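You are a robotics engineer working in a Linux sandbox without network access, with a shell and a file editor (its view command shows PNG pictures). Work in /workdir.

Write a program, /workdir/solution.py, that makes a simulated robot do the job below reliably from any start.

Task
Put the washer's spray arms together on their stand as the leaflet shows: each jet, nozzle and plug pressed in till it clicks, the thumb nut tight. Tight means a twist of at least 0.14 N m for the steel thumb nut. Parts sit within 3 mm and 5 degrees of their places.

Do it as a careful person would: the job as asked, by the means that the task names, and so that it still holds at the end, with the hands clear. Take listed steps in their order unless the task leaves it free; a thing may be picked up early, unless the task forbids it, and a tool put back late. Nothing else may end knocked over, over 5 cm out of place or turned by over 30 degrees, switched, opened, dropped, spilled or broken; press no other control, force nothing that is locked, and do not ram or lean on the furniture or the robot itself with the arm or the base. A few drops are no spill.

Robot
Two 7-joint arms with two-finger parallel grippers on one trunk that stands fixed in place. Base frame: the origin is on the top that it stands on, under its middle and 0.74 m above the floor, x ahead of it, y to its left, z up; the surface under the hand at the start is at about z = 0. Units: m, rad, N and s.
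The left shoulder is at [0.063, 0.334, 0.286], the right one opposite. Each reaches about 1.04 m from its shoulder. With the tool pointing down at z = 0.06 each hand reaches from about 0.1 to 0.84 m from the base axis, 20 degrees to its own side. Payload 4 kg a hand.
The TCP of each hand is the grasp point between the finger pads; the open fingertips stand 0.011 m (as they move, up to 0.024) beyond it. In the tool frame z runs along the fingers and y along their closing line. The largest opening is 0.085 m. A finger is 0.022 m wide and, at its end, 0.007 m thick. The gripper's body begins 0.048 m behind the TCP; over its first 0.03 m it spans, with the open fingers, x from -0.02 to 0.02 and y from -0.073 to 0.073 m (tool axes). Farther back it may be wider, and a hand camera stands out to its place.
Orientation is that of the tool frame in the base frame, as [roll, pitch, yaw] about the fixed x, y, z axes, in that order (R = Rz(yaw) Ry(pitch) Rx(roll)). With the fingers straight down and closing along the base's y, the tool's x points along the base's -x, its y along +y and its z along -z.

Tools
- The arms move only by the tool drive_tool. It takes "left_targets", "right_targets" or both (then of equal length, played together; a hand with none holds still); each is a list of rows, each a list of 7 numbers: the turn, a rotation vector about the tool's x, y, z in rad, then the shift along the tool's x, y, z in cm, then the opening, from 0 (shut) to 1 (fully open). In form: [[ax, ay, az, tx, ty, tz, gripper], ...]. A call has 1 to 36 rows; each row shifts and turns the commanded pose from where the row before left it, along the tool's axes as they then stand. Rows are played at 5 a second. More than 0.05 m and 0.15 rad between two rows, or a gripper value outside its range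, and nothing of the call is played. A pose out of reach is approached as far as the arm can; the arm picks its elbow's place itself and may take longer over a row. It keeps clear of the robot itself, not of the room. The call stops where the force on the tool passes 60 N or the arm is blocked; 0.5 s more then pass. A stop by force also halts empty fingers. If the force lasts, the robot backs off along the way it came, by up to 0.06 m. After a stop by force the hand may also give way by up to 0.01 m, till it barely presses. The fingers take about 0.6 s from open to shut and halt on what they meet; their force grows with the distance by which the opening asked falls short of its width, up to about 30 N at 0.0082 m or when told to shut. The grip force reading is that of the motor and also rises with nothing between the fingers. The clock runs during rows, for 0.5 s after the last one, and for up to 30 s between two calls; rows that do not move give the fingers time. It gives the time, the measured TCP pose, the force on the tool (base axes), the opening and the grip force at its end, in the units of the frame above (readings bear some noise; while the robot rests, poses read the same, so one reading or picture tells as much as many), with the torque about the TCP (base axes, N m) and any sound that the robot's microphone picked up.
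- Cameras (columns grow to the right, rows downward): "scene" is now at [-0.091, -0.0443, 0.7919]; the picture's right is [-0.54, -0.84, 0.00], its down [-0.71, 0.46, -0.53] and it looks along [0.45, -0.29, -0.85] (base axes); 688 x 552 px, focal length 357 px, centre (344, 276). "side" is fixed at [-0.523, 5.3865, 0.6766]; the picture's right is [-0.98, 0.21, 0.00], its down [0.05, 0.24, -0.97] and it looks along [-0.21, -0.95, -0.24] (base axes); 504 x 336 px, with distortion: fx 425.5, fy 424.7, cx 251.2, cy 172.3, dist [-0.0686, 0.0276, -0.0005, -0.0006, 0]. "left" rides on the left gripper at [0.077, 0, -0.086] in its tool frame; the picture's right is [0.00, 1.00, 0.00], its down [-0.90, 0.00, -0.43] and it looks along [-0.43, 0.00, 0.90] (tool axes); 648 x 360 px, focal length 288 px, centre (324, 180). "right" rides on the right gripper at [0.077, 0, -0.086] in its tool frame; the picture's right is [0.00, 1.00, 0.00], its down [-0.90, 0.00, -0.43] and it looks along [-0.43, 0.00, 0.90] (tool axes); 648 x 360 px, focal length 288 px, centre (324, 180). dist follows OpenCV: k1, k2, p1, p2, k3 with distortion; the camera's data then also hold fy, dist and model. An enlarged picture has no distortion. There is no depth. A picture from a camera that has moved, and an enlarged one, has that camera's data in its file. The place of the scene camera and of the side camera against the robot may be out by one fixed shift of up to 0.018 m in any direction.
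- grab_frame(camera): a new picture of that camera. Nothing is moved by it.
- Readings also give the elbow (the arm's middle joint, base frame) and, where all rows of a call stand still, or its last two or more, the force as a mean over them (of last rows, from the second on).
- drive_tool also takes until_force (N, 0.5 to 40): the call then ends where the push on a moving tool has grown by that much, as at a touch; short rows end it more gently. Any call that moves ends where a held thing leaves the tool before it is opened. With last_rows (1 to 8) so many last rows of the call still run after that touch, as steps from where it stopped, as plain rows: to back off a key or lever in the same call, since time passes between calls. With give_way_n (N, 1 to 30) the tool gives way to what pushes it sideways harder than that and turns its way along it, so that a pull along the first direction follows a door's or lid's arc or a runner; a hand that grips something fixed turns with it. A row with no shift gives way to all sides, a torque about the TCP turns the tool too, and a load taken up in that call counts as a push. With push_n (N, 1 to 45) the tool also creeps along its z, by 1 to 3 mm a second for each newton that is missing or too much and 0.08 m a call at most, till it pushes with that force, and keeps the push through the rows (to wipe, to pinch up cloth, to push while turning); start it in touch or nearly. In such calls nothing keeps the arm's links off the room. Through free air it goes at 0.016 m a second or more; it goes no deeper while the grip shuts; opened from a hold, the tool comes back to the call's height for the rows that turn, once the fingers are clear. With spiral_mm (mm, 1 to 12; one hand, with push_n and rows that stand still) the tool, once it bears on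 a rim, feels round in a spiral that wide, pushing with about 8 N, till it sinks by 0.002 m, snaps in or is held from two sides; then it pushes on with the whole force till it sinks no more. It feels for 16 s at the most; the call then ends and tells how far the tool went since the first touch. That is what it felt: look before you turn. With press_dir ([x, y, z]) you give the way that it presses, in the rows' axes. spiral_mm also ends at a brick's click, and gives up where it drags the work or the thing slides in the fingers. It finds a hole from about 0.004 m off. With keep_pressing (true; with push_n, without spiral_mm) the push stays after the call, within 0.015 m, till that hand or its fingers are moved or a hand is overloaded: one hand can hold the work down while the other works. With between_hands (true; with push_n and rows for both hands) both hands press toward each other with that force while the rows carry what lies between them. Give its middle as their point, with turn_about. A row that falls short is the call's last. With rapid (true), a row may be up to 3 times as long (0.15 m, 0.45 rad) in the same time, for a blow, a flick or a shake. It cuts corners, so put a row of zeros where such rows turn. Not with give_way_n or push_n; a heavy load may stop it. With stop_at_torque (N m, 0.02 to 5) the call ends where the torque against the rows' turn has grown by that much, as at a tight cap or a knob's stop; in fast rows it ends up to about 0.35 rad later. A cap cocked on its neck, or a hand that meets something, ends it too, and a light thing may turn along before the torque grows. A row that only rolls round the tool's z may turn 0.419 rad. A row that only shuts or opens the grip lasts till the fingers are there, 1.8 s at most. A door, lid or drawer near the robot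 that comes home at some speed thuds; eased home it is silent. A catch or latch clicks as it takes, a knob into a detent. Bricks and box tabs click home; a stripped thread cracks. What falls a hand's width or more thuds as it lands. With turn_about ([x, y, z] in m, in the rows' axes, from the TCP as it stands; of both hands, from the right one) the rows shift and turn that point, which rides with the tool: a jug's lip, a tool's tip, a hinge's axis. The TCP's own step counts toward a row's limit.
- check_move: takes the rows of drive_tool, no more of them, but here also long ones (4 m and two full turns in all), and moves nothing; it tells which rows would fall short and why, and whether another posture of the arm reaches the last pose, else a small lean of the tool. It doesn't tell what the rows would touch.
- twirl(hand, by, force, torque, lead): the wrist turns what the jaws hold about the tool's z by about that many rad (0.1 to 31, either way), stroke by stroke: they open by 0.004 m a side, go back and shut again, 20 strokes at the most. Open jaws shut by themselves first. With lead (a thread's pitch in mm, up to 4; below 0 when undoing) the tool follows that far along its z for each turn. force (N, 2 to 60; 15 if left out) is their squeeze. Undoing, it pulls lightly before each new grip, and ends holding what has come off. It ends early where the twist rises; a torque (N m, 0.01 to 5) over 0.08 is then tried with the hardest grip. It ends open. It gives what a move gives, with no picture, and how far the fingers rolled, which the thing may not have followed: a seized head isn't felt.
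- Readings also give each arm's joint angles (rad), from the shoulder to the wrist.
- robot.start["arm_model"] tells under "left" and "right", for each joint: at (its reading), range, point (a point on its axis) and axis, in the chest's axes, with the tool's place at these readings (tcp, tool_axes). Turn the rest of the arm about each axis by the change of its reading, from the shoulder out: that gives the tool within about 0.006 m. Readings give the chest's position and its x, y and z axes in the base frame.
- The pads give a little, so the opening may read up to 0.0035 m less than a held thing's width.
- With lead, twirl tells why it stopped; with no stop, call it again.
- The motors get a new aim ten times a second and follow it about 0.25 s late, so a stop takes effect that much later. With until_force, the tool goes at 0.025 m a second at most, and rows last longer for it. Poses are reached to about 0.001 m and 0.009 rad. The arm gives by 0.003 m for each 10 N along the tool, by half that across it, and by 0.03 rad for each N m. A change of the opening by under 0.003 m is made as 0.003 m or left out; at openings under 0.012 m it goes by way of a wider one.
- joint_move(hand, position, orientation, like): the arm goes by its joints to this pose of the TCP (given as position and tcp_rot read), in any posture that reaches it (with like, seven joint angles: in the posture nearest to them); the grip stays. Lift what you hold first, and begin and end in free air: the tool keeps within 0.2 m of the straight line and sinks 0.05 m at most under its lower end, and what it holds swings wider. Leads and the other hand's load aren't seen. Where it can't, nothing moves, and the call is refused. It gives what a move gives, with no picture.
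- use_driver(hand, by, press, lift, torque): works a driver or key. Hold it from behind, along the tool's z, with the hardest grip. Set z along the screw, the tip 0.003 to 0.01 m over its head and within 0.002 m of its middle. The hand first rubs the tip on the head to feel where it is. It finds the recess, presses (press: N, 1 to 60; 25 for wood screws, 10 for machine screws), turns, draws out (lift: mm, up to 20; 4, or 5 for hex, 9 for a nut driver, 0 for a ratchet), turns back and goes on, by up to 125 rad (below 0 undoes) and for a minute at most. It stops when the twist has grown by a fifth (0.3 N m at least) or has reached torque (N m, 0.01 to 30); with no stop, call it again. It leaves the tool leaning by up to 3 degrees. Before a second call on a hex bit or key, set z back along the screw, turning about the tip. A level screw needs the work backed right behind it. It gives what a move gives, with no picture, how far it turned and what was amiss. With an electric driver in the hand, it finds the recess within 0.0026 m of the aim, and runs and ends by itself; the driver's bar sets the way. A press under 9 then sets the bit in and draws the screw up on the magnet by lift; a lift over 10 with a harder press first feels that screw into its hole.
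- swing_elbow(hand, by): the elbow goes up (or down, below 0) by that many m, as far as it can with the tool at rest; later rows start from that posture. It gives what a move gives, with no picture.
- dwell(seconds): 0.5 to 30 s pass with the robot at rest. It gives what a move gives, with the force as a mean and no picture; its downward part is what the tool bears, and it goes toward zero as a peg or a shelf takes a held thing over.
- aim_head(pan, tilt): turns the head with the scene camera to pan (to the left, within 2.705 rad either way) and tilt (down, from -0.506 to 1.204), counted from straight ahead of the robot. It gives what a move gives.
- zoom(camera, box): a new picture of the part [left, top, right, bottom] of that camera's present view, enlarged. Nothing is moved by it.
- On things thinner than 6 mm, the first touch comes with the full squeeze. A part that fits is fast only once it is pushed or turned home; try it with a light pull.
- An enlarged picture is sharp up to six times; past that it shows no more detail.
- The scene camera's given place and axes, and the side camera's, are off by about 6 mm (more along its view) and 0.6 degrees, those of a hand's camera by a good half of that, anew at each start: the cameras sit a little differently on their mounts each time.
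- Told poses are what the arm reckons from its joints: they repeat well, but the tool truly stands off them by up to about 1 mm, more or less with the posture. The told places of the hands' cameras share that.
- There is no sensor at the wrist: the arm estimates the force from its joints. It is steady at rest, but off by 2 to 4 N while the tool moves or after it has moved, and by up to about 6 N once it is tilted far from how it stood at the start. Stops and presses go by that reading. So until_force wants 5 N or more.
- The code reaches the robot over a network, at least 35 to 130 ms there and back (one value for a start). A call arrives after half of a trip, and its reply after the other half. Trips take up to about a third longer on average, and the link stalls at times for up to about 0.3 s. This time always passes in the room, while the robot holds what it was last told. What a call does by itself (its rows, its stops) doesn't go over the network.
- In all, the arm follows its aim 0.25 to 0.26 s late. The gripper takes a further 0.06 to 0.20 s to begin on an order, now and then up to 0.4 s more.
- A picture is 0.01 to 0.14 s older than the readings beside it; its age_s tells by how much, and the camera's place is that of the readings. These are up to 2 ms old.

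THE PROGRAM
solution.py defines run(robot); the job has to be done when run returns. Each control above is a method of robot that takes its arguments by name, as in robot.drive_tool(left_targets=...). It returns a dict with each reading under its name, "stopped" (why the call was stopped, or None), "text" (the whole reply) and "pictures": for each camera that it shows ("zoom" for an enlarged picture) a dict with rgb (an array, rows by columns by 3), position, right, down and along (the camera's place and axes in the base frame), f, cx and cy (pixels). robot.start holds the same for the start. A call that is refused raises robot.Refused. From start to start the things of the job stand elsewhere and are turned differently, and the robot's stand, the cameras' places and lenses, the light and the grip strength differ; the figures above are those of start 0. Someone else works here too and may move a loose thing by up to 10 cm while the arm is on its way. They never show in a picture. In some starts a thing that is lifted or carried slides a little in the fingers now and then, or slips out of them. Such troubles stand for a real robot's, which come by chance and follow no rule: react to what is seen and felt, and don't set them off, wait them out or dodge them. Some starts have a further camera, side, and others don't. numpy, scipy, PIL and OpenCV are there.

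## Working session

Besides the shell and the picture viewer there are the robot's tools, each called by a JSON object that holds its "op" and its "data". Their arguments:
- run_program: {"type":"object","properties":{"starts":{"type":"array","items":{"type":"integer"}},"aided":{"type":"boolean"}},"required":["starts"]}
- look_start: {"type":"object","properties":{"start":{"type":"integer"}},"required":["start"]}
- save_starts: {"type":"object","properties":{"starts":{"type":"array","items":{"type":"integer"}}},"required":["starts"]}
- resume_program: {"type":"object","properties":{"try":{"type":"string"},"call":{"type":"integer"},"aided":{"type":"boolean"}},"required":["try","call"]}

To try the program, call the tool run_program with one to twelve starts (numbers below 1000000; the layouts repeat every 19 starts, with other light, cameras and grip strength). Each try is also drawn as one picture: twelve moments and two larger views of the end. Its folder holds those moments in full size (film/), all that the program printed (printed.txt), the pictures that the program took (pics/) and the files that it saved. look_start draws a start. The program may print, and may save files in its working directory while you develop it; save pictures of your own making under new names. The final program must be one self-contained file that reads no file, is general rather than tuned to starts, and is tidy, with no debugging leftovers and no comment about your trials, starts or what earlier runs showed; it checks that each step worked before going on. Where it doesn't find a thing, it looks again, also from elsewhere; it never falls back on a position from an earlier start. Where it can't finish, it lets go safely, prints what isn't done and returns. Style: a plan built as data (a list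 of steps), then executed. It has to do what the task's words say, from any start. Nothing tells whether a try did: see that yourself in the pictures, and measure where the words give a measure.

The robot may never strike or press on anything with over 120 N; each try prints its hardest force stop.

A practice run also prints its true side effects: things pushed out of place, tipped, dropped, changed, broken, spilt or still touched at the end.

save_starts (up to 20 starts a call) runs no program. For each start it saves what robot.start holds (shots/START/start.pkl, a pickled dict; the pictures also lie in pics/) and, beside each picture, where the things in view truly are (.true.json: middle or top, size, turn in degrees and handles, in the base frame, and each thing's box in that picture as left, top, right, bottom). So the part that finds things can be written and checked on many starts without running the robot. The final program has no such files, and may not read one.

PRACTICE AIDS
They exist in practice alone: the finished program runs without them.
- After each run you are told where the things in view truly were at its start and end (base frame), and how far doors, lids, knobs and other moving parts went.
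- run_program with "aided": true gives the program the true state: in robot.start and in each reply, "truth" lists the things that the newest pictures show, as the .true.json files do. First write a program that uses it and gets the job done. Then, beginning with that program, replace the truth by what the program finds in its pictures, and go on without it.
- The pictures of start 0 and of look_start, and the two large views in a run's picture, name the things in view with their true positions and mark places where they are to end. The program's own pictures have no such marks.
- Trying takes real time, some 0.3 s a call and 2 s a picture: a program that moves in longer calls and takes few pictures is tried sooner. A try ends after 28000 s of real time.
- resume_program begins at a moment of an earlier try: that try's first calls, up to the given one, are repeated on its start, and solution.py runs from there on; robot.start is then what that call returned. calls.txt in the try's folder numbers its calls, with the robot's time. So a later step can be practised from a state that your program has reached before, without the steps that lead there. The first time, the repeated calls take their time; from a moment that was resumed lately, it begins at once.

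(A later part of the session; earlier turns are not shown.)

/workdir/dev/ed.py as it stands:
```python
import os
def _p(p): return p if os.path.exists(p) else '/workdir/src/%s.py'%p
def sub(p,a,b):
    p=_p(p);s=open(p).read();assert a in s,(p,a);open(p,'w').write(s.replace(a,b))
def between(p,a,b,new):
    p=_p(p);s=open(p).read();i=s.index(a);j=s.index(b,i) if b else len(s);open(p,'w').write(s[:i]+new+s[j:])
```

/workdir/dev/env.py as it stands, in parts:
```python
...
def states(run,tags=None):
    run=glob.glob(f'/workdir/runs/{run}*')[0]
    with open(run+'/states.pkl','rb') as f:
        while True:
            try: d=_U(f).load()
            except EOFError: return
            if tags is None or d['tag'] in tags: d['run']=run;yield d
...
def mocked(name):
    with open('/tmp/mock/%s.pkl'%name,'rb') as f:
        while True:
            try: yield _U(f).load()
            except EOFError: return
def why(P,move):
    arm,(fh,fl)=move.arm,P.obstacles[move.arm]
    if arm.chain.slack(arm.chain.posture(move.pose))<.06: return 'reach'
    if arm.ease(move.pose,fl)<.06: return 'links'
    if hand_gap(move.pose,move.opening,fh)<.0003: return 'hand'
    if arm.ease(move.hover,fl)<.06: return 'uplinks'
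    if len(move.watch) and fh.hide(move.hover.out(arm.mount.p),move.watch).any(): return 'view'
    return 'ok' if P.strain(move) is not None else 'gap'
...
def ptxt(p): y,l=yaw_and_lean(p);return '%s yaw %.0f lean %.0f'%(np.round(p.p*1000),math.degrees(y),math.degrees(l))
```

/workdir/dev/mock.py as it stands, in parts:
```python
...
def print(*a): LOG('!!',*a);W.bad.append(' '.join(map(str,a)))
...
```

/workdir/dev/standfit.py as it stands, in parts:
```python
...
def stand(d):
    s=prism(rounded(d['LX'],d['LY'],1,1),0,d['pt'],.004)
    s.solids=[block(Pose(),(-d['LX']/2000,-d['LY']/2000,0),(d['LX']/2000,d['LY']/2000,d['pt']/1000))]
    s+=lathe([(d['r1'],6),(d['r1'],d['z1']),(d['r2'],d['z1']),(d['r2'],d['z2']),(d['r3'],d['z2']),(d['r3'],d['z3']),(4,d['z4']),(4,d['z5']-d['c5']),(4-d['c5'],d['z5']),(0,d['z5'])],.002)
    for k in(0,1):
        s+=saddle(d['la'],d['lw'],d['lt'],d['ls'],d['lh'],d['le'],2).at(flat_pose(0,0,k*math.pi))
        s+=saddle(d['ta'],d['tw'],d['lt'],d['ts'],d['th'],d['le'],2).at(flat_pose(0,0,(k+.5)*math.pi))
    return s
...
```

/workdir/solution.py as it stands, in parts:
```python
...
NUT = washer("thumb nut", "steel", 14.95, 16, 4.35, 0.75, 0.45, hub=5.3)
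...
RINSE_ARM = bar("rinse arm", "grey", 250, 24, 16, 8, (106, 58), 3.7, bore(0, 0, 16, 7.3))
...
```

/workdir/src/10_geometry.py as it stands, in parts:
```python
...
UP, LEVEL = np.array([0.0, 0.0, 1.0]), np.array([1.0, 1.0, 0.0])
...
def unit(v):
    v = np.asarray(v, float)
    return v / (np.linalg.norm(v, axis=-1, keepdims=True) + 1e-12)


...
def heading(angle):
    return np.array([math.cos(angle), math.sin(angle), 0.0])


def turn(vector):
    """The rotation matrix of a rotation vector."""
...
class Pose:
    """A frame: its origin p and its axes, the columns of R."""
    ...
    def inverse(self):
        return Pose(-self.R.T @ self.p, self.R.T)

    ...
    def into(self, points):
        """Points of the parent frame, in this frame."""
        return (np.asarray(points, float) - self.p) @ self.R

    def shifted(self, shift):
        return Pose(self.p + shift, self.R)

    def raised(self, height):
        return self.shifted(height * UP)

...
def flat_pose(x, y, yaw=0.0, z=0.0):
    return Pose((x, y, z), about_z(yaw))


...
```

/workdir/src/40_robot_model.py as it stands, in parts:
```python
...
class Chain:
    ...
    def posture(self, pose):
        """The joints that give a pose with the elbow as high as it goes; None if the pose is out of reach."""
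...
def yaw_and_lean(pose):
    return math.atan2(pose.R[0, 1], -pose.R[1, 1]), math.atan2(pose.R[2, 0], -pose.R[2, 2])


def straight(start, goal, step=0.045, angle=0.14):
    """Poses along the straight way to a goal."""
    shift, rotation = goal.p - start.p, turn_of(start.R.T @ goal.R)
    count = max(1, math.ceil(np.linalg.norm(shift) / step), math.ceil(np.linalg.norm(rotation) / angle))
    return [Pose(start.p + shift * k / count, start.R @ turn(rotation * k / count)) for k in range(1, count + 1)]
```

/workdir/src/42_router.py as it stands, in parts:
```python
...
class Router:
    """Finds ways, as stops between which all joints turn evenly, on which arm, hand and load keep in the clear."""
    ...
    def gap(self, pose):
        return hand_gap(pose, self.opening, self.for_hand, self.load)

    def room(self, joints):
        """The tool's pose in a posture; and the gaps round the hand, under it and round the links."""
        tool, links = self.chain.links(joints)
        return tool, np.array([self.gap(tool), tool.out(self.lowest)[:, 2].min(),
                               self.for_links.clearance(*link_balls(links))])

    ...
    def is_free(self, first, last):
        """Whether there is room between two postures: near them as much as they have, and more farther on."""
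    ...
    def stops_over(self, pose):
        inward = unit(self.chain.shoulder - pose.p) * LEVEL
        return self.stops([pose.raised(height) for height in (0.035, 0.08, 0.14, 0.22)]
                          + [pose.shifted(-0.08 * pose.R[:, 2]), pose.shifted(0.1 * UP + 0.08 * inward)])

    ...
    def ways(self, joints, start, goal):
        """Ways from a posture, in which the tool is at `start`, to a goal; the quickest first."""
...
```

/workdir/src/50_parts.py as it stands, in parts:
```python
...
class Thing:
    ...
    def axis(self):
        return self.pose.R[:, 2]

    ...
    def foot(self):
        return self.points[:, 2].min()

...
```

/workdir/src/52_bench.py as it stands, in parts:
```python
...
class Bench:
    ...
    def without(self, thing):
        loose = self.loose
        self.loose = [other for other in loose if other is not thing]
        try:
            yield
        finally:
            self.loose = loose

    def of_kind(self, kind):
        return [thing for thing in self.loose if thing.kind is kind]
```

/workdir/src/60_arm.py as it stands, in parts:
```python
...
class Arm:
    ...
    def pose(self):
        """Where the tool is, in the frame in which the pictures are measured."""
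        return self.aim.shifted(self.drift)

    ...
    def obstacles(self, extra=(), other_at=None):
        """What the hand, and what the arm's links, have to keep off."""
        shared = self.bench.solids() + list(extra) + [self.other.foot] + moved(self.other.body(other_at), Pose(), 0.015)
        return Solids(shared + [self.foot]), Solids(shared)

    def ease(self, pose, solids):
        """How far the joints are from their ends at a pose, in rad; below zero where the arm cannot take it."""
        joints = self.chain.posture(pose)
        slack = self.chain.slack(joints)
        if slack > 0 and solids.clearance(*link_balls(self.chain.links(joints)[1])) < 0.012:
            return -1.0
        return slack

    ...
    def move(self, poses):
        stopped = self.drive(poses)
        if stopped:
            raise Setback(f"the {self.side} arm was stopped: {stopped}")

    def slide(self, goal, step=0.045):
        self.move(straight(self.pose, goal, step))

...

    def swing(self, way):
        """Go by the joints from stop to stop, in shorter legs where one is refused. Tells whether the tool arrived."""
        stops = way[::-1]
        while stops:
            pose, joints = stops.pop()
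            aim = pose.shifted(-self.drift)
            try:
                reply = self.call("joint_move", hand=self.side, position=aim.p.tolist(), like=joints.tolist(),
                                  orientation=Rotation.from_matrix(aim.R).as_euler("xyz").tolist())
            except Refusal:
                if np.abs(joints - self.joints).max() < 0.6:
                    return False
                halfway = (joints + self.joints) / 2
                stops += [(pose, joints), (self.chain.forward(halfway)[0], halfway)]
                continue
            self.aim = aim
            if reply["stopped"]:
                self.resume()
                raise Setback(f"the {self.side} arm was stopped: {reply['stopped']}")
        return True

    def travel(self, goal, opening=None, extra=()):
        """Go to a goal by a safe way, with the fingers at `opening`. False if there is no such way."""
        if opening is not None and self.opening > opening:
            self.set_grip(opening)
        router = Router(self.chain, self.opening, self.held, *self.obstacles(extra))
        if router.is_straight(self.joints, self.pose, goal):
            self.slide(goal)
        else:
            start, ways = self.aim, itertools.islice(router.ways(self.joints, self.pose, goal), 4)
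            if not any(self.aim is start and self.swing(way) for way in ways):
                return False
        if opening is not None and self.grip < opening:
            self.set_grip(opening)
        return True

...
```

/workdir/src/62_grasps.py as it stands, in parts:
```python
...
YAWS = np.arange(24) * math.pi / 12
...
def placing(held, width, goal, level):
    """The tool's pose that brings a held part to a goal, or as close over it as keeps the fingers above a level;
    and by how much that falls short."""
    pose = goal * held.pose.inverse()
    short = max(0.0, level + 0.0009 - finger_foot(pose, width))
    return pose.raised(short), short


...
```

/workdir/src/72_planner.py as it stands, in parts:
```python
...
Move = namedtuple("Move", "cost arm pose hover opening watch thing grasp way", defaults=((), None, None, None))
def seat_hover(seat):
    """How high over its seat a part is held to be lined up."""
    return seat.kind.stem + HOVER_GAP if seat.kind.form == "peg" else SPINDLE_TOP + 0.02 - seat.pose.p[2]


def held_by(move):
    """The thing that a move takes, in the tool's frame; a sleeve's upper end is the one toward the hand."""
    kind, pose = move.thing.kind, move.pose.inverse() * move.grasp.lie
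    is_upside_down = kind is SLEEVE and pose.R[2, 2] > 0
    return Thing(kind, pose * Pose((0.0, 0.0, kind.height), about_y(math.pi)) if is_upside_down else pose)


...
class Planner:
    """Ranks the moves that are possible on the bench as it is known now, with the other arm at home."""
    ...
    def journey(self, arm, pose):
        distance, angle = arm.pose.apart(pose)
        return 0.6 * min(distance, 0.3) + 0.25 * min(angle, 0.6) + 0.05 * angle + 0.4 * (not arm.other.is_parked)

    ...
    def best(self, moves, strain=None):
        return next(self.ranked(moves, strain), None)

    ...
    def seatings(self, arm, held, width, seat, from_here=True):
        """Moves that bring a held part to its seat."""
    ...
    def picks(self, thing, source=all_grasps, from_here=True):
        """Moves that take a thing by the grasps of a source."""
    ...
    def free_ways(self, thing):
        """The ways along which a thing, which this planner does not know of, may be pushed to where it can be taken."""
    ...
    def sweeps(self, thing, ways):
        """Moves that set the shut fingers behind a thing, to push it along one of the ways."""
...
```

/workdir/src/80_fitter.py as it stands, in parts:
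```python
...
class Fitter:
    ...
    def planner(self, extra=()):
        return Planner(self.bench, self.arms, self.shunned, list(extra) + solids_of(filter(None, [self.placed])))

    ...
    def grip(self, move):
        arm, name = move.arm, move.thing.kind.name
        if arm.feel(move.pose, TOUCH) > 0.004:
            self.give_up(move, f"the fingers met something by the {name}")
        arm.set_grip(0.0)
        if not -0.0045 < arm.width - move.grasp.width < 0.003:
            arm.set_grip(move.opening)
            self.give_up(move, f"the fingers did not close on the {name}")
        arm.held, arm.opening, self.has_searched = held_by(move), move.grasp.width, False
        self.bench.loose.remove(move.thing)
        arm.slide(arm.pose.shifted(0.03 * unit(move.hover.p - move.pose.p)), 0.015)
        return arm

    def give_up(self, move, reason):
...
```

```bash
cd /workdir; awk -F'[# ]' '$2>=713 && $2<=800' runs/038_start5/log.txt | grep -v "survey pic" | cut -c1-150 | head -70
```

```text
#713 1217s  gripped rinse arm (0.0, 0.0) cost 0.19 w 24.0
#714 1219s >> joint_move {'hand': 'right', 'position': [0.38371699075336396, 0.08963693291235526, 0.09142222067316855], 'like': [0.91341150973576, 0.7
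#714 1219s !! fit the rinse arm: the right arm was stopped: stopped (right hand): the held thing left the tool; the commanded pose is now the measured
#715 1220s !! the rinse arm has slipped from the fingers
#715 1220s  search rinse arm 1 [0.4 0.1 0.1]
#716 1222s  travel right True [327.1 100.  256.6] yaw -0 lean 15 0.1s
#720 1233s  travel right True [415.7  24.3 117.7] yaw 4 lean -11 0.1s
#725 1244s  feel short 0.7 F [ 0.7 -0.6  0.9] w 36.0
#727 1246s  gripped rinse arm (0.03, -0.2) cost 0.85 w 24.0
#727 1246s  travel right False [ 408.  -150.8  165. ] yaw 0 lean -11 0.7s
#727 1246s  travel right False [ 341.1 -151.2  165. ] yaw -180 lean -11 0.6s
#727 1246s !! fit the rinse arm: the rinse arm could not be lined up
#729 1250s  berths 92 18.2s
#731 1270s  travel right True [417.6  89.2  57.8] yaw -0 lean -11 0.2s
#733 1273s  feel short 1.5 F [ 0.1 -1.5  5.2] w 24.0
#735 1275s  laid down [ 10. 240.   8.]
#737 1278s  travel right True [384.1  89.  116. ] yaw -0 lean 0 0.2s
#743 1289s  feel short 0.2 F [-0.3  0.6  1.1] w 37.2
#745 1292s  gripped rinse arm (0.0, 0.0) cost 0.19 w 24.0
#747 1295s  travel right True [ 374.5 -151.   163.5] yaw 0 lean 0 0.2s
#749 1295s   hold pic 87 sup 0.68 seen 0.60 size 0.2 moved [ 0.5 -0.1  0.7] [-0.  -0.6  0.1] 
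#749 1295s   seat pic 87 sup 0.71 seen 0.22 size 0.1 shift [-1.4  0.1  0.1] yaw 0.01
#754 1301s  feel short 0.8 F [0.2 1.6 2.7] w 24.0
#754 1301s  lowered height 0.7
#757 1303s   seat pic 88 sup 0.66 seen 0.35 size -0.0 shift [-1.7  0.1  0.2] yaw 0.04
#757 1303s   seated pic 88 sup 0.77 seen 0.69 size 0.4 height 1.5 tilt 0.5 
#757 1303s STEP fit the red nozzle (58, 0, 96) real 1495 cpu 311
#760 1313s  travel right True [ 471.9 -421.1   59.9] yaw -85 lean 52 0.3s
#766 1319s  feel short 1.0 F [1.8 1.3 0.1] w 26.0
#768 1321s  gripped red nozzle (0.9,) cost 0.67 w 13.9
#771 1331s  travel right True [ 432.5 -169.   135.4] yaw -90 lean -38 0.8s
#773 1331s   hold pic 90 sup 0.64 seen 1.00 size -0.0 moved [-0.8  0.  -0.5] [-0.2 -0.4  0.2] 
#773 1331s   seat pic 90 sup 0.84 seen 0.20 size 0.5 shift [-2.1  0.7  0.1] yaw 0.07
#776 1333s   hold pic 91 sup 0.62 seen 0.99 size -0.0 moved [ 0.   0.2 -0. ] [-0.3  0.1  0.2] 
#776 1333s   seat pic 91 sup 0.82 seen 0.19 size 0.6 shift [-1.8  0.8 -0.2] yaw 0.08
#781 1337s  bear right 0.6:2 0.6:5
#782 1337s   hold pic 92 sup 0.63 seen 1.00 size -0.0 moved [ 0.  -0.2  0. ] [ 0.2  0.2 -0.2] 
#782 1337s   seat pic 92 sup 0.77 seen 0.14 size 0.5 shift [-1.7  0.8  0.1] yaw 0.07
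#782 1337s  sound -3.609464204175935 [ 3.6 -1.1  1.9]
#790 1345s  bear right 0.5:1 1.0:1 1.4:2 2.5:4 2.9:7 3.9:8 4.9:12
#791 1345s   hold pic 93 sup 0.64 seen 0.82 size -0.2 moved [-0.2  0.2 -0.2] [-0.8 -0.1  0.6] 
#791 1345s   seat pic 93 sup 0.71 seen 0.09 size 0.3 shift [-1.5  0.7  0.2] yaw 0.12
#791 1345s  stuck True
#791 1345s  lowered height 5.6
#796 1355s  travel right True [ 432.5 -150.9  165.7] yaw -90 lean 0 0.2s
#798 1355s   seat pic 94 sup 0.80 seen 0.29 size 0.8 shift [-1.   0.6 -0.4] yaw -0.15
#798 1355s   seated pic 94 sup 0.87 seen 0.97 size -0.9 height 5.2 tilt 1.2 
```

```bash
cd /workdir; cat > /tmp/t.py <<'E'
exec(open('dev/env.py').read())
S=[d for d in states('038_start5',('step','survey')) if 690<d['n']<740]
print([(d['tag'],d['n']) for d in S])
f=[d for d in states('038_start5',('step',)) if d['n']<713][-1];seat=f['seat'];f=f['fitter']
b=[d for d in S if d['tag']=='survey' and d['n']<=724][-1]['bench'];f.bench.loose=b.loose
t=b.of_kind(RINSE_ARM)[0];print(b.stand.into(t.middle),math.degrees(t.pose.yaw-b.stand.yaw),t.foot)
a=f.arms[1];f.arms[0].aim=f.arms[0].home;f.arms[0].readings['left_joint angles']=f.arms[0].chain.posture(f.arms[0].home)
P=f.planner();m=[m for m in P.picks(t) if m.arm is a and abs(yaw_and_lean(m.pose)[1]+.2)<.01 and np.linalg.norm(m.hover.p-(.4157,.0243,.1177))<.004][0]
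f.bench.loose.remove(t);a.held=held_by(m);a.opening=.024;a.aim=m.pose.raised(.03);a.drift*=0;J=a.chain.posture(a.pose)
R=Router(a.chain,a.opening,a.held,*a.obstacles())
for h in (0,.03,.045,.06,.09,.12): print(h,R.room(a.chain.posture(m.pose.raised(h)))[1]*1000)
P=f.planner();g=P.best(P.seatings(a,a.held,.024,seat)).hover;print(ptxt(g),R.gap(g),R.room(a.chain.posture(g))[1]*1000)
print([(ptxt(p),R.is_free(J,j)) for p,j in R.stops_over(a.pose)])
print([(ptxt(p),R.is_free(j,a.chain.posture(g))) for p,j in R.stops_over(g)])
print(next(R.ways(J,a.pose,g),None))
E
python /tmp/t.py; cat /tmp/mock/all0.txt
```

```text
[('survey', 707), ('survey', 718), ('survey', 718), ('survey', 722), ('survey', 739)]
[0.008 0.173 0.008] 3.8106940401051994 -0.00016713910341383944
0 [-0.047 -0.047 30.   ]
0.03 [-5.737 29.95  30.   ]
0.045 [-6.718 44.949 30.   ]
0.06 [-0.33  59.947 30.   ]
0.09 [24.27  89.944 30.   ]
0.12 [ 30.   119.94  30.  ]
[ 408. -151.  165.] yaw 0 lean -11 0.019175700099452447 [ 19.111 137.554  30.   ]
[('[416.  24. 138.] yaw 4 lean -11', False), ('[416.  24. 198.] yaw 4 lean -11', False), ('[416.  24. 278.] yaw 4 lean -11', False), ('[432.  25. 136.] yaw 4 lean -11', False), ('[364. -27. 158.] yaw 4 lean -11', False)]
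[('[ 408. -151.  200.] yaw 0 lean -11', True), ('[ 408. -151.  245.] yaw 0 lean -11', True), ('[ 408. -151.  305.] yaw 0 lean -11', True), ('[ 408. -151.  385.] yaw 0 lean -11', True), ('[ 424. -150.  244.] yaw 0 lean -11', True), ('[ 340. -186.  265.] yaw 0 lean -11', True)]
None
2 0 OK calls 416 clock 837 cpu 86 slips 0 moves 3 {}
1 0 OK calls 548 clock 1064 cpu 184 slips 0 moves 2 {'the black end plug could not be lined up': 2}
3 0 OK calls 450 clock 877 cpu 116 slips 0 moves 2 {}
5 0 FAIL fit the wash arm calls 224 clock 522 cpu 95 slips 1 moves 1 {'full search wash arm': 1, 'there is no way to take the wash arm': 2}
4 0 OK calls 542 clock 1102 cpu 188 slips 0 moves 5 {'there is no way to take the blue jet': 1}
6 0 OK calls 412 clock 768 cpu 75 slips 0 moves 2 {}
```

```bash
cd /workdir; python - <<'E'
exec(open('dev/ed.py').read())
sub('80_fitter','''        arm.slide(arm.pose.shifted(0.03 * unit(move.hover.p - move.pose.p)), 0.015)
        return arm
''','''        arm.lift(0.03 * unit(move.hover.p - move.pose.p))
        return arm
''')
sub('60_arm','''    def swing(self, way):''','''    def lift(self, way):
        """Lift a part that has just been taken; where something overhangs it, draw it out first."""
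        router, start = self.router(), self.pose.raised(0.002)

        def is_free(out):
            poses = straight(start, out, 0.006) + straight(out, out.shifted(2 * way), 0.006)
            return all(router.gap(pose) > -0.001 for pose in poses) and self.ease(out, router.for_links) > 0.03

        outs = (start.shifted(length * heading(angle)) for length in (0.015, 0.03, 0.05) for angle in YAWS[::2])
        out = None if is_free(start) else next(filter(is_free, outs), None)
        if out:
            self.move([start] + straight(start, out, 0.008))
        self.slide(self.pose.shifted(way), 0.015)

    def swing(self, way):''')
sub('60_arm','''        router = Router(self.chain, self.opening, self.held, *self.obstacles(extra))
''','''        router = self.router(extra)
''')
sub('60_arm','''    def ease(self, pose, solids):''','''    def router(self, extra=()):
        return Router(self.chain, self.opening, self.held, *self.obstacles(extra))

    def ease(self, pose, solids):''')
E
cat src/10_geometry.py; grep -B12 -A12 "no way" /tmp/mock/4_0.log
```

```text
# ---------------------------------------------------------------- geometry

UP, LEVEL = np.array([0.0, 0.0, 1.0]), np.array([1.0, 1.0, 0.0])
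TOOL_DOWN = np.diag([-1.0, 1.0, -1.0])


def unit(v):
    v = np.asarray(v, float)
    return v / (np.linalg.norm(v, axis=-1, keepdims=True) + 1e-12)


def cross(a, b):
    return np.array([a[1] * b[2] - a[2] * b[1], a[2] * b[0] - a[0] * b[2], a[0] * b[1] - a[1] * b[0]])


def angle_between(a, b):
    normal = cross(a, b)
    return math.atan2(math.sqrt(normal @ normal), a @ b)


def wrap(angle, period=2 * math.pi):
    return (angle + period / 2) % period - period / 2


def heading(angle):
    return np.array([math.cos(angle), math.sin(angle), 0.0])


def turn(vector):
    """The rotation matrix of a rotation vector."""
    x, y, z = map(float, vector)
    angle = math.sqrt(x * x + y * y + z * z) or 1.0
    s, c = math.sin(angle) / angle, 2 * (math.sin(angle / 2) / angle) ** 2
    return np.array([[1 - c * (y * y + z * z), c * x * y - s * z, c * x * z + s * y],
                     [c * x * y + s * z, 1 - c * (x * x + z * z), c * y * z - s * x],
                     [c * x * z - s * y, c * y * z + s * x, 1 - c * (x * x + y * y)]])


def turn_of(matrix):
    """The rotation vector of a rotation matrix."""
    skew = np.array([matrix[2, 1] - matrix[1, 2], matrix[0, 2] - matrix[2, 0], matrix[1, 0] - matrix[0, 1]]) / 2
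    sine, cosine = math.sqrt(skew @ skew), (matrix[0, 0] + matrix[1, 1] + matrix[2, 2] - 1) / 2
    if cosine < -0.99:
        return Rotation.from_matrix(matrix).as_rotvec()
    return skew * (math.atan2(sine, cosine) / sine) if sine > 1e-9 else skew


def about_z(angle):
    c, s = math.cos(angle), math.sin(angle)
    return np.array([[c, -s, 0.0], [s, c, 0.0], [0.0, 0.0, 1.0]])


def about_y(angle):
    c, s = math.cos(angle), math.sin(angle)
    return np.array([[c, 0.0, s], [0.0, 1.0, 0.0], [-s, 0.0, c]])


def tool_axes(yaw, lean=0.0):
    """Fingers down, the camera on the side `yaw`; a positive lean lifts the camera's side."""
    return about_z(yaw + math.pi) @ TOOL_DOWN @ about_y(lean)


class Pose:
    """A frame: its origin p and its axes, the columns of R."""

    def __init__(self, p=(0.0, 0.0, 0.0), R=None):
        self.p = np.array(p, float)
        self.R = np.eye(3) if R is None else R

    def __mul__(self, other):
        return Pose(self.p + self.R @ other.p, self.R @ other.R)

    def inverse(self):
        return Pose(-self.R.T @ self.p, self.R.T)

    def out(self, points):
        """Points of this frame, in the parent frame."""
        return np.asarray(points, float) @ self.R.T + self.p

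    def into(self, points):
        """Points of the parent frame, in this frame."""
        return (np.asarray(points, float) - self.p) @ self.R

    def shifted(self, shift):
        return Pose(self.p + shift, self.R)

    def raised(self, height):
        return self.shifted(height * UP)

    def at_height(self, z):
        return self.raised(z - self.p[2])

    def apart(self, other):
        """The distance and the angle between two poses."""
        return np.linalg.norm(other.p - self.p), np.linalg.norm(turn_of(self.R.T @ other.R))

    def is_near(self, other, distance, angle):
        return all(np.less(self.apart(other), (distance, angle)))

    @property
    def yaw(self):
        return math.atan2(self.R[1, 0], self.R[0, 0])


def flat_pose(x, y, yaw=0.0, z=0.0):
    return Pose((x, y, z), about_z(yaw))


def axis_pose(origin, axis):
    """A frame whose z runs along `axis`, and whose y is level."""
    z = unit(axis)
    y = unit(cross(UP, z)) if abs(z[2]) < 0.9999 else np.array([0.0, 1.0, 0.0])
    return Pose(origin, np.column_stack([cross(y, z), y, z]))
#0 STEP keep the spacer sleeve within reach  cpu 1
#0 STEP keep the brass bush within reach  cpu 1
#0 STEP keep the thumb nut within reach  cpu 1
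#0 STEP keep the black end plug within reach  cpu 1
#0 STEP keep the orange jet within reach  cpu 1
#7  gripped orange jet right cost 1.41 [316. -20.  31.] yaw 171 lean 0
#12  laid [0.13  0.2   0.008]
#12 STEP keep the blue jet within reach  cpu 16
#12 moved blue jet [-0.092  0.041  0.014]
#23  search blue jet 4 [ 0.22  -0.063  0.014] -> 4 3
#23 !! keep the blue jet within reach: there is no way to take the blue jet
#23 STEP keep the red nozzle within reach  cpu 31
#30  gripped red nozzle left cost 0.31 [ 244. -220.   28.] yaw 52 lean -15
#35  laid [ 0.01  -0.32   0.007]
#35 STEP fit the bearing ring (0, 0, 24) cpu 43
#44  gripped bearing ring left cost 0.68 [567. 305.  26.] yaw 75 lean -39
#52 STEP fit the wash arm (0, 0, 34) cpu 50
#62  gripped wash arm right cost 0.93 [187. 148.  27.] yaw -7 lean -23
#70 STEP fit the blue jet (0, 55, 52) cpu 54
#70 moved blue jet [0.074 0.331 0.008]
#76  search blue jet 4 [0.419 0.246 0.008] -> 4 3
#86  gripped blue jet left cost 1.25 [361. 289.  25.] yaw -150 lean 52
#95 STEP fit the blue jet (0, -55, 52) cpu 64
```

```bash
cd /workdir; python - <<'E'
exec(open('dev/ed.py').read())
between('72_planner','    def seatings(','    def seat_cost','''    def seatings(self, arm, held, width, seat, from_here=True):
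        """Moves that bring a held part to its seat. A peg that is already in the hand may go in a little aslant."""
        kind, tool, tip = seat.kind, held.pose.inverse(), Pose(-seat.kind.stem * UP)
        if held.axis[2] > (-0.98 if kind is NUT else -0.5):
            return
        turns = (0.0, math.pi) if kind.form == "bar" else YAWS - yaw_and_lean(tool)[0] - seat.pose.yaw
        slants = (0.0, 0.07, -0.07) if kind.form == "peg" and from_here else (0.0,)
        watch = seat.pose.out([0.004 * heading(a) + 0.0015 * UP for a in YAWS[::6]]) if kind.form == "peg" else ()
        for angle, slant in itertools.product(turns, slants):
            goal = seat.pose * flat_pose(0, 0, angle) * tip * Pose(R=turn(slant * tool.R[:, 1])) * tip.inverse()
            pose, short = placing(held, width, goal.raised(0.25 * kind.stem), seat.pose.p[2])
            if short < (0.75 * kind.stem - 0.003 if kind.form == "peg" else 0.004):
                hover = (goal * tool).raised(seat_hover(seat))
                cost = self.journey(arm, hover) + 30 * abs(slant) if from_here else 0.0
                yield Move(cost, arm, pose, hover, width + 0.007, watch)

''')
E
cat > /tmp/t.py <<'E'
exec(open('dev/env.py').read())
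for d in [d for d in mocked('1_0') if d['tag']=='setback' and 'lined' in d['what']]:
    f=d['fitter'];P=f.planner();a=f.holder;seat=d['seat']
    m=P.best(P.seatings(a,a.held,a.opening,seat));print(m and (m.cost,ptxt(m.pose)))
E
python /tmp/t.py; cat src/54_detect.py
```

```text
(np.float64(2.1120727587825003), '[ 383. -290.   79.] yaw 60 lean -36')
(np.float64(2.1132969259541947), '[ 383. -290.   79.] yaw 60 lean -36')
# ---------------------------------------------------------------- finding things in pictures

HUES = {"red": (-60, -12), "orange": (-16, 17), "yellow": (5, 50), "green": (75, 145), "blue": (160, 215)}
NEW_MERIT, KNOWN_MERIT = 0.47, 0.33


def plate_places(view):
    """The likeliest places of the stand's grey-blue plate in a picture of the head's camera, with their scores."""
    chart = Chart((0.1, -0.9), (0.8, 0.9), 0.004)
    pixels = view.pixels(chart.points(PLATE_TOP))
    colours, inside = view.sample(view.log, pixels), view.holds(pixels)
    if not inside.any():
        return []
    bright, warm, _ = shades(colours - np.median(colours[inside], 0))
    plate = np.clip((-warm - 0.06) / 0.1, 0, 1) * (bright < 0.05) * (bright > -1.0) * (warm > -0.6) * inside
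    beyond = (np.abs(np.stack(np.indices((91, 91)), -1) - 45) * chart.cell - PLATE_HALF).max(-1)
    within, around = beyond < 0, (beyond > 0.004) & (beyond < 0.03)
    kernel = within / within.sum() - around / around.sum()
    scores = cv2.filter2D(plate.astype(np.float32), -1, kernel.astype(np.float32), borderType=cv2.BORDER_CONSTANT)
    return [(score, chart.place(cell[::-1], 0.0)) for score, cell in peaks(scores, 30, 0.2)[:2]]


def find_bench(view):
    """The bench round the stand and the leaflet that a view of the head's camera shows, or None."""
    for _, place in plate_places(view):
        starts = scan(STAND, [flat_pose(*place[:2], a) for a in (-0.06, 0, 0.06)], [view], (0.03, 0.03, 0), 0.003, count=3)
        stand = best_fit(STAND, starts, [view], freedom((0.01, 0.01, 0.006), (0.008, 0.008, 0.02)), reaches=(4, 3, 2))
        poses = [stand.pose * flat_pose(0.19, 0, a) for a in np.linspace(-0.2, 0.2, 9)]
        starts = scan(LEAFLET, poses, [view], (0.08, 0.12, 0), 0.005, count=5)
        leaflet = best_fit(LEAFLET, starts, [view], freedom((0.01, 0.01, 0.002), (0.005, 0.01, 0.04)), reaches=(4, 3, 2))
        if min(stand.support, leaflet.support) > 0.45 and min(stand.seen, leaflet.seen) > 0.4:
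            behind = stand.pose.inverse() * leaflet.pose
            return Bench(flat_pose(*stand.pose.p[:2], stand.pose.yaw), flat_pose(*behind.p[:2], behind.yaw))
    return None


def camera_mount(pictures):
    """Where a hand's camera truly sits, from pictures of the finger pads, each with its opening."""
    sights = [(pad_shape(opening), View(picture, CAMERA_MOUNT)) for picture, opening in pictures]
    starts = scan(sights[0][0], [Pose()], [sights[0][1]], (0.012, 0.012, 0.012), 0.0015, count=3)
    fits = [fit(sights, Pose(), freedom([0.005] * 3, [0.007] * 3), None, start, (12, 8, 4, 3, 2)) for start in starts]
    best = max(fits, key=lambda result: result.support)
    return best.pose.inverse() * CAMERA_MOUNT, best.support


def peaks(image, radius, least):
    """The local maxima of an image over `least`, highest first, as (value, (column, row))."""
    is_top = (image >= ndimage.maximum_filter(image, 2 * round(radius) + 1)) & (image > least)
    labels, count = ndimage.label(is_top)
    found = [(float(image[round(v), round(u)]), np.array([u, v]))
             for v, u in ndimage.center_of_mass(is_top, labels, range(1, count + 1))]
    return sorted(found, key=lambda entry: -entry[0])


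class Survey:
    """One view of the bench, read for the parts that lie in it."""

    def __init__(self, view, bench):
        self.view, self.bench, self.masks = view, bench, {}
        self.fixed = moved(STAND.solids[1:], bench.stand) + solids_of(bench.fitted)
        self.known = self.fixed + bench.furniture() + view.screen.members
        ground = view.on_plane(np.stack(np.indices((view.height, view.width))[::-1], -1), 0.0)
        bars = solids_of(thing for thing in bench.fitted if thing.kind.form == "bar")
        hidden = view.cover(solids_of(thing for thing in bench.fitted if thing.kind.form != "bar")
                            + bench.furniture() + view.screen.members) | view.cover(self.fixed) & ~view.cover(bars)
        self.is_clear = bench.holds(ground) & ~ndimage.binary_dilation(hidden, iterations=2)
        self.scale = 1 / view.pixel_size(ground[view.height // 2, view.width // 2])
        table = self.is_clear & ~view.cover(bench.shelves())
        self.table_share = table.mean()
        white = np.median(view.log[table if self.table_share > 0.05 else np.ones_like(table)], 0)
        self.bright, warm, green = shades(view.log - white)
        self.hue, self.strength = np.degrees(np.arctan2(1.15 * green, warm)), np.hypot(1.15 * green, warm)

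    def darkness(self, size):
        """By how much each pixel is darker than what lies round it within `size`."""
        across = 2 * round(size * self.scale / 2) + 1
        return cv2.morphologyEx(self.bright, cv2.MORPH_BLACKHAT, np.ones((across, across), np.uint8))

    def hue_between(self, low, high):
        return (self.hue - low) % 360 < high - low

    def mask(self, colour):
        if colour not in self.masks:
            self.masks[colour] = self.pixels_of(colour)
        return self.masks[colour]

    def pixels_of(self, colour):
        if colour == "black":
            return (self.strength < 0.45) & ((self.darkness(0.06) > 0.55) | (self.bright < -1.2))
        if colour == "wood":
            return (self.strength > 0.2) & (self.strength < 0.8) & self.hue_between(5, 55) & (self.bright > -0.95)
        return (self.strength > 0.45) & self.hue_between(*HUES[colour])

    def blobs(self, colour, size):
        """The pixels round which a colour gathers."""
        share = cv2.GaussianBlur((self.mask(colour) & self.is_clear).astype(np.float32), (0, 0), size * self.scale)
        return [pixel for _, pixel in peaks(share, 1.6 * size * self.scale, 0.3)[:10]]

    def holes(self):
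        """The pixels of small dark spots."""
        dark = cv2.GaussianBlur(self.darkness(0.02) * (self.strength < 0.9), (0, 0), 0.002 * self.scale)
        return [pixel for _, pixel in peaks(dark * self.is_clear, 0.008 * self.scale, 0.25)[:60]]

    def colour_match(self, thing):
        """How well a thing's outline is filled by its colour, and no more than that, from 0 to 1."""
        if thing.kind.colour in ("steel", "grey"):
            body = self.view.cover(thing.solids()) & self.is_clear
            return float(np.mean(self.strength[body] < 0.33)) if body.any() else 0.0
        body, mask = self.view.cover(thing.solids()), self.mask(thing.kind.colour)
        outside = ndimage.distance_transform_edt(~body) / self.scale
        inside, around = body & self.is_clear, (outside > 0.002) & (outside < 0.006) & self.is_clear
        if not inside.any() or not around.any():
            return 0.0
        return min(1.0, mask[inside].mean() / (0.85 if thing.kind.form == "peg" else 0.7)) * (1 - mask[around].mean())

    def judge(self, kind, starts):
        """The thing of this kind that fits best from one of these poses, with its merit."""
        result = best_fit(kind.shape, starts, [self.view], lying_freedom(kind), Solids(self.known), (4, 3, 2))
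        thing = Thing(kind, result.pose)
        thing.merit = result.support * self.colour_match(thing) * min(1.0, result.seen / (0.55 if kind.form == "bar" else 0.8))
        return thing

    def small_part(self, kind, pixel, height):
        """The best reading of a blob as a washer or peg: upright, on its head or on its side."""
        tried = []
        for level, point in self.bench.levels_along(self.view, pixel, height):
            postures = [[UP] if kind.form == "washer" else [-UP]]
            if kind.form == "peg" or kind is SLEEVE:
                postures.append([heading(a) for a in np.arange(24 if kind.form == "peg" else 12) * math.pi / 12])
            for axes in postures:
                poses = [resting(kind, point, axis, level) for axis in axes]
                reach = 0.6 * kind.radius
                tried.append(self.judge(kind, scan(kind.shape, poses, [self.view], (reach, reach, 0), 0.0012, count=2)))
        return max(tried, key=lambda thing: thing.merit)

    def bar(self, kind, holes):
        """The bar whose row of holes lies best on the dark spots, or None."""
        spots = np.array([self.view.on_plane(pixel, kind.height) for pixel in holes]).reshape(-1, 3)
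        places, found = np.array(kind.holes + [0.0]), []
        for a, b in itertools.combinations(spots, 2):
            gap = np.linalg.norm(b - a)
            for first in places[np.abs(places[None] - places[:, None] - gap).min(1) < 0.003] if gap > 0.025 else ():
                row = a + (places - first)[:, None] * (b - a) / gap
                misses = np.linalg.norm(row[:, None] - spots, axis=2).min(1)
                if np.sum(misses < 0.004) >= 3:
                    pose = flat_pose(*row[-1, :2], math.atan2(b[1] - a[1], b[0] - a[0]))
                    found.append((np.maximum(1 - misses / 0.008, 0).sum(), pose))
        starts = []
        for _, pose in sorted(found, key=lambda entry: -entry[0]):
            if len(starts) < 4 and all(np.linalg.norm(pose.p - start.p) > 0.01 for start in starts):
                starts.append(pose)
        return max((self.judge(kind, [start]) for start in starts), key=lambda thing: thing.merit, default=None)

    def sightings(self, kind, holes):
        if kind.form == "bar":
            return [thing for thing in [self.bar(kind, holes)] if thing]
        if kind is NUT:
            bars = [thing for thing in self.bench.loose + self.bench.fitted if thing.kind.form == "bar"]
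            drilled = self.view.cover(self.bench.boards + solids_of(bars))
            return [self.small_part(kind, pixel, kind.height) for pixel in holes
                    if not drilled[round(pixel[1]), round(pixel[0])]]
        size = (0.55 if kind.form == "peg" else 0.75) * kind.radius
        return [self.small_part(kind, pixel, kind.height / 2) for pixel in self.blobs(kind.colour, size)]

    def is_in_view(self, thing):
        others = Solids(self.known + solids_of(known for known in self.bench.loose if known is not thing))
        share = visible_edges(thing.kind.shape, thing.pose, self.view, others)[-1]
        return share > (0.6 if thing.kind.form == "bar" else 0.85)

    def take_in(self, kinds, focus=None):
        """Note the boards and the parts of these kinds, in place of the focus and of all that should be in view."""
        bench, holes = self.bench, self.holes()
        if self.table_share > 0.3:
            bench.note_boards(self.view, self.mask("wood"), self.is_clear)
        for kind in kinds:
            expected = [thing for thing in bench.of_kind(kind) if thing is focus or self.is_in_view(thing)]
            bench.loose = [thing for thing in bench.loose if thing not in expected]
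            found = [thing for thing in self.sightings(kind, holes) if thing.merit > NEW_MERIT]
            again = [self.judge(kind, [thing.pose.raised(bench.level_under(thing) - thing.foot)]) for thing in expected]
            for thing in found + [thing for thing in again if thing.merit > KNOWN_MERIT]:
                if bench.holds(thing.middle) and not thing.sinks_into(self.fixed):
                    bench.note(thing)


def lying_freedom(kind):
    """How far the pose of a part that rests on the bench may be off a first guess."""
    return freedom((0.004, 0.004, 0.0006), (0.004, 0.004, {"washer": 0.03, "bar": 0.03, "peg": 0.2}[kind.form]))
```

```bash
sleep 560; cat /tmp/mock/all0.txt | tail -n +7
```

```text
8 0 OK calls 460 clock 824 cpu 138 slips 1 moves 2 {}
9 0 OK calls 393 clock 757 cpu 62 slips 0 moves 2 {}
10 0 OK calls 490 clock 959 cpu 132 slips 0 moves 1 {}
7 0 FAIL fit the brass bush calls 758 clock 1510 cpu 374 slips 2 moves 5 {'there is no way to take the red nozzle': 1, 'the red nozzle could not be lined up': 1, 'there is no way to take the brass bush': 1, 'full search brass bush': 1, 'no brass bush is to be seen': 2}
11 0 OK calls 464 clock 883 cpu 104 slips 2 moves 2 {}
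12 0 FAIL fit the black end plug calls 467 clock 1033 cpu 108 slips 0 moves 2 {'there is no way to take the orange jet': 1, 'there is no way to take the black end plug': 3, 'full search black end plug': 1}
14 0 FAIL fit the blue jet calls 280 clock 586 cpu 68 slips 0 moves 1 {'full search blue jet': 1, 'there is no way to take the blue jet': 2}
13 0 OK calls 569 clock 1091 cpu 129 slips 1 moves 3 {}
```

```bash
cd /workdir; for l in 7 12 14; do echo == $l; grep -v "^#[0-9]* STEP keep" /tmp/mock/${l}_0.log | grep -B5 -A2 '!!' | cut -c1-140 | tail -42; done
```

```text
== 7
#79 moved red nozzle [ 0.092 -0.053  0.013]
#89  search red nozzle 4 [ 0.356 -0.1    0.013] -> 4 7
#95  search red nozzle 4 [ 0.349 -0.19   0.013] -> 4 3
#103  swept [ 0.035 -0.02   0.   ]
#106  search red nozzle 4 [ 0.349 -0.19   0.013] -> 4 3
#106 !! keep the red nozzle within reach: there is no way to take the red nozzle
#106 STEP fit the bearing ring (0, 0, 24) cpu 239
#114  gripped bearing ring left cost 0.68 [421. 275.  26.] yaw -45 lean -39
#115 slip bearing ring [0.078 0.235 0.023]
#116 !! fit the bearing ring: the left arm was stopped: the held thing left the tool
#117 !! the bearing ring has slipped from the fingers
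#123  search bearing ring 1 [0.416 0.28  0.115] -> 1 6
#130  gripped bearing ring left cost 0.68 [409. 142.  44.] yaw 45 lean -39
--
#419  gripped rinse arm right cost 0.88 [ 165. -110.   28.] yaw 86 lean -23
#427 STEP fit the red nozzle (58, 0, 96) cpu 299
#436  gripped red nozzle left cost 0.05 [ 223. -326.   25.] yaw -120 lean 52
#445 STEP fit the red nozzle (-58, 0, 96) cpu 300
#453  gripped red nozzle left cost 0.51 [ 230. -251.   26.] yaw -120 lean 45
#455 !! fit the red nozzle: the red nozzle could not be lined up
#462  laid [-0.19  -0.12   0.007]
#469  gripped red nozzle left cost 0.00 [ 151. -219.   25.] yaw 180 lean 52
--
#524  laid [ 0.05  -0.2    0.007]
#534  gripped red nozzle left cost 0.09 [ 382. -285.   25.] yaw -120 lean 52
#543 STEP fit the brass bush (0, 0, 96) cpu 339
#551  gripped brass bush left cost 0.00 [ 307. -288.   25.] yaw -105 lean 0
#552 slip brass bush [-0.03  -0.127  0.01 ]
#553 !! fit the brass bush: the left arm was stopped: the held thing left the tool
#554 !! the brass bush has slipped from the fingers
#557  search brass bush 1 [ 0.307 -0.288  0.114] -> 1 3
#557 moved brass bush [-0.005 -0.051  0.01 ]
#569  search brass bush 1 [ 0.296 -0.225  0.01 ] -> 0 9
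#569 !! fit the brass bush: there is no way to take the brass bush
#758  search brass bush 1 None -> 0 189
#758 !! fit the brass bush: no brass bush is to be seen
#758 !! fit the brass bush: no brass bush is to be seen
== 12
#11  search orange jet 2 [ 0.364 -0.117  0.014] -> 2 4
#18  search orange jet 2 [ 0.364 -0.117  0.014] -> 2 4
#18 moved orange jet [0.098 0.066 0.014]
#25  search orange jet 2 [ 0.364 -0.117  0.014] -> 2 4
#25 !! keep the orange jet within reach: there is no way to take the orange jet
#33  gripped red nozzle left cost 0.91 [ 364. -215.   32.] yaw -38 lean 0
#38  laid [-0.11  -0.24   0.007]
--
#251 STEP fit the black end plug (0, -154, 52) cpu 57
#258  gripped black end plug right cost 0.22 [466. 285.  28.] yaw 78 lean 15
#263  laid [0.09  0.2   0.009]
#263 moved black end plug [0.176 0.159 0.009]
#272  search black end plug 1 [0.414 0.098 0.009] -> 1 3
#275 !! fit the black end plug: there is no way to take the black end plug
#467  search black end plug 2 None -> 1 192
#467 !! fit the black end plug: there is no way to take the black end plug
#467 !! fit the black end plug: there is no way to take the black end plug
== 14
#93 moved blue jet [-0.215  0.187  0.008]
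#100  search blue jet 2 [ 0.224 -0.15   0.008] -> 2 3
#106  gripped blue jet left cost 0.24 [ 171. -154.   25.] yaw -143 lean 52
#116 STEP fit the blue jet (0, -90, 52) cpu 24
#280  search blue jet 2 None -> 1 164
#280 !! fit the blue jet: there is no way to take the blue jet
#280 !! fit the blue jet: there is no way to take the blue jet
```

```bash
cd /workdir; cat > /tmp/t.py <<'E'
exec(open('dev/env.py').read())
for n in ('12_0','14_0'):
    d=[d for d in mocked(n) if d['tag']=='setback'][-1];f=d['fitter'];P=f.planner();seat=d['seat'];b=f.bench
    print(n,'stand',b.stand.p,'leaflet',b.leaflet.p,math.degrees(b.leaflet.yaw),'shunned',len(f.shunned))
    for t in b.of_kind(seat.kind):
        print(b.stand.into(t.middle),t.axis,t.foot,[ (o.kind.name,b.stand.into(o.middle)) for o in b.loose if o is not t and np.linalg.norm(o.middle-t.middle)<.08],[(b.stand.into(s.pose.p),s.half,round(math.degrees(s.pose.yaw))) for s in b.boards])
        print(Counter((m.arm.side,why(P,m)) for m in P.picks(t)))
        print(Counter((m.arm.side,why(P,m)) for m in P.picks(t,tight_grasps)))
        with b.without(t):
            O=Planner(b,f.arms,[]);ways=list(O.free_ways(t))
        print('ways',np.round(np.array(ways)*1000))
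        print(Counter((m.arm.side,why(P,m)) for m in P.sweeps(t,ways)))
E
time python /tmp/t.py; tail -n +15 /tmp/mock/all0.txt
```

```text
12_0 stand [ 0.324 -0.102  0.   ] leaflet [ 0.155 -0.067  0.   ] -4.161415825919225 shunned 0
[0.176 0.159 0.009] [0.564 0.826 0.   ] 1.7598769663784708e-14 [] [(array([-0.047,  0.373,  0.007]), array([0.047, 0.1  , 0.007]), 90), (array([-0.085, -0.353,  0.007]), array([0.049, 0.05 , 0.007]), 0)]
Counter({('left', 'hand'): 286, ('right', 'reach'): 210, ('right', 'hand'): 134, ('left', 'reach'): 52, ('left', 'links'): 34, ('right', 'links'): 28})
Counter({('left', 'hand'): 1544, ('right', 'hand'): 1106, ('right', 'reach'): 742, ('left', 'reach'): 242, ('left', 'links'): 158, ('right', 'links'): 96})
ways [[ 20.  35.   0.]
 [  0.  40.   0.]
 [-20.  35.   0.]
 [-35.  20.   0.]]
Counter({('right', 'hand'): 294, ('left', 'hand'): 274, ('left', 'reach'): 162, ('right', 'reach'): 114, ('right', 'links'): 96, ('left', 'links'): 68})
14_0 stand [ 0.375 -0.35   0.   ] leaflet [0.182 0.002 0.   ] -7.296411490208297 shunned 0
[-0.313  0.28   0.008] [ 0.015 -1.    -0.001] -0.0001237178087372462 [] [(array([-0.044,  0.37 ,  0.007]), array([0.1  , 0.048, 0.007]), 0), (array([-0.085, -0.354,  0.007]), array([0.048, 0.05 , 0.007]), 0)]
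Counter({('right', 'reach'): 298, ('left', 'reach'): 212, ('left', 'links'): 132, ('right', 'links'): 62, ('left', 'hand'): 28, ('right', 'hand'): 12})
Counter({('right', 'reach'): 1520, ('left', 'reach'): 1020, ('left', 'links'): 832, ('right', 'links'): 364, ('left', 'hand'): 92, ('right', 'hand'): 60})
ways [[ 80.   0.   0.]
 [ 87.  50.   0.]
 [ 45. -78.   0.]
 [ 69. -40.   0.]]
Counter({('right', 'reach'): 364, ('left', 'links'): 276, ('left', 'reach'): 212, ('right', 'links'): 118, ('right', 'hand'): 22, ('left', 'hand'): 16})
real	0m14.752s
user	0m10.702s
sys	0m0.084s
```

```bash
cd /workdir; head -30 /tmp/mock/14_0.log | cut -c1-120; cat > /tmp/t.py <<'E'
exec(open('dev/env.py').read())
sc=next(states('039_start14',('surveyed',)))['scout'];b=sc.bench
for t in b.loose: print(t.kind.name,t.middle,'%.2f'%t.merit)
print([ (a.chain.shoulder,a.foot.pose.p) for a in sc.arms])
E
python /tmp/t.py; ls runs/039_start14 runs/039_start14/film | head -40
```

```text
#0 STEP keep the spacer sleeve within reach  cpu 1
#0 STEP keep the brass bush within reach  cpu 1
#0 STEP keep the thumb nut within reach  cpu 1
#0 STEP keep the black end plug within reach  cpu 1
#0 STEP keep the orange jet within reach  cpu 1
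#0 STEP keep the blue jet within reach  cpu 1
#0 STEP keep the red nozzle within reach  cpu 1
#8  gripped red nozzle right cost 0.82 [ 358. -394.   34.] yaw -92 lean -30
#13  laid [-0.23  -0.2    0.007]
#13 STEP fit the bearing ring (0, 0, 24) cpu 9
#21  gripped bearing ring right cost 0.68 [489.  76.  26.] yaw -75 lean -39
#29 STEP fit the wash arm (0, 0, 34) cpu 13
#36  gripped wash arm right cost 1.03 [ 418. -105.   27.] yaw -0 lean -23
#44 STEP fit the blue jet (0, 55, 52) cpu 14
#52  gripped blue jet right cost 0.41 [166. 125.  25.] yaw -150 lean 52
#60 STEP fit the blue jet (0, -55, 52) cpu 15
#68  gripped blue jet right cost 0.85 [191.  36.  25.] yaw 145 lean 52
#78 STEP fit the blue jet (0, 90, 52) cpu 17
#88  gripped blue jet left cost 0.00 [ 229. -296.   25.] yaw -93 lean 0
#93  laid [-0.15   0.2    0.008]
#93 moved blue jet [-0.215  0.187  0.008]
#100  search blue jet 2 [ 0.224 -0.15   0.008] -> 2 3
#106  gripped blue jet left cost 0.24 [ 171. -154.   25.] yaw -143 lean 52
#116 STEP fit the blue jet (0, -90, 52) cpu 24
#280  search blue jet 2 None -> 1 164
#280 !! fit the blue jet: there is no way to take the blue jet
#280 !! fit the blue jet: there is no way to take the blue jet
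black end plug [ 0.465 -0.163  0.009] 0.84
red nozzle [ 0.594 -0.74   0.007] 0.88
spacer sleeve [ 0.366 -0.877  0.011] 0.75
brass bush [ 0.431 -0.747  0.004] 0.76
red nozzle [ 0.142 -0.671  0.007] 0.86
red nozzle [ 0.44  -0.726  0.007] 0.78
bearing ring [0.487 0.083 0.005] 0.81
wash arm [ 0.401 -0.105  0.009] 0.74
black end plug [ 0.051 -0.244  0.009] 0.69
orange jet [0.344 0.104 0.008] 0.85
orange jet [ 0.397 -0.152  0.008] 0.89
blue jet [ 0.229 -0.298  0.008] 0.79
rinse arm [ 0.486 -0.631  0.008] 0.88
thumb nut [ 0.223 -0.611  0.008] 0.72
red nozzle [ 0.359 -0.387  0.013] 0.84
blue jet [ 0.062 -0.071  0.008] 0.83
blue jet [0.153 0.117 0.008] 0.90
blue jet [0.179 0.045 0.008] 0.84
[(array([0.06 , 0.33 , 0.286]), array([0.06 , 0.33 , 0.173])), (array([ 0.06 , -0.33 ,  0.286]), array([ 0.06 , -0.33 ,  0.173]))]
runs/039_start14:
calls.txt
film
film.png
leaflet.png
log.txt
pics
printed.txt
solution.py
states.pkl

runs/039_start14/film:
00_0s.png
01_6s.png
02_26s.png
03_31s.png
04_49s.png
05_61s.png
06_75s.png
07_89s.png
08_97s.png
09_106s.png
10_112s.png
11_112s.png
```

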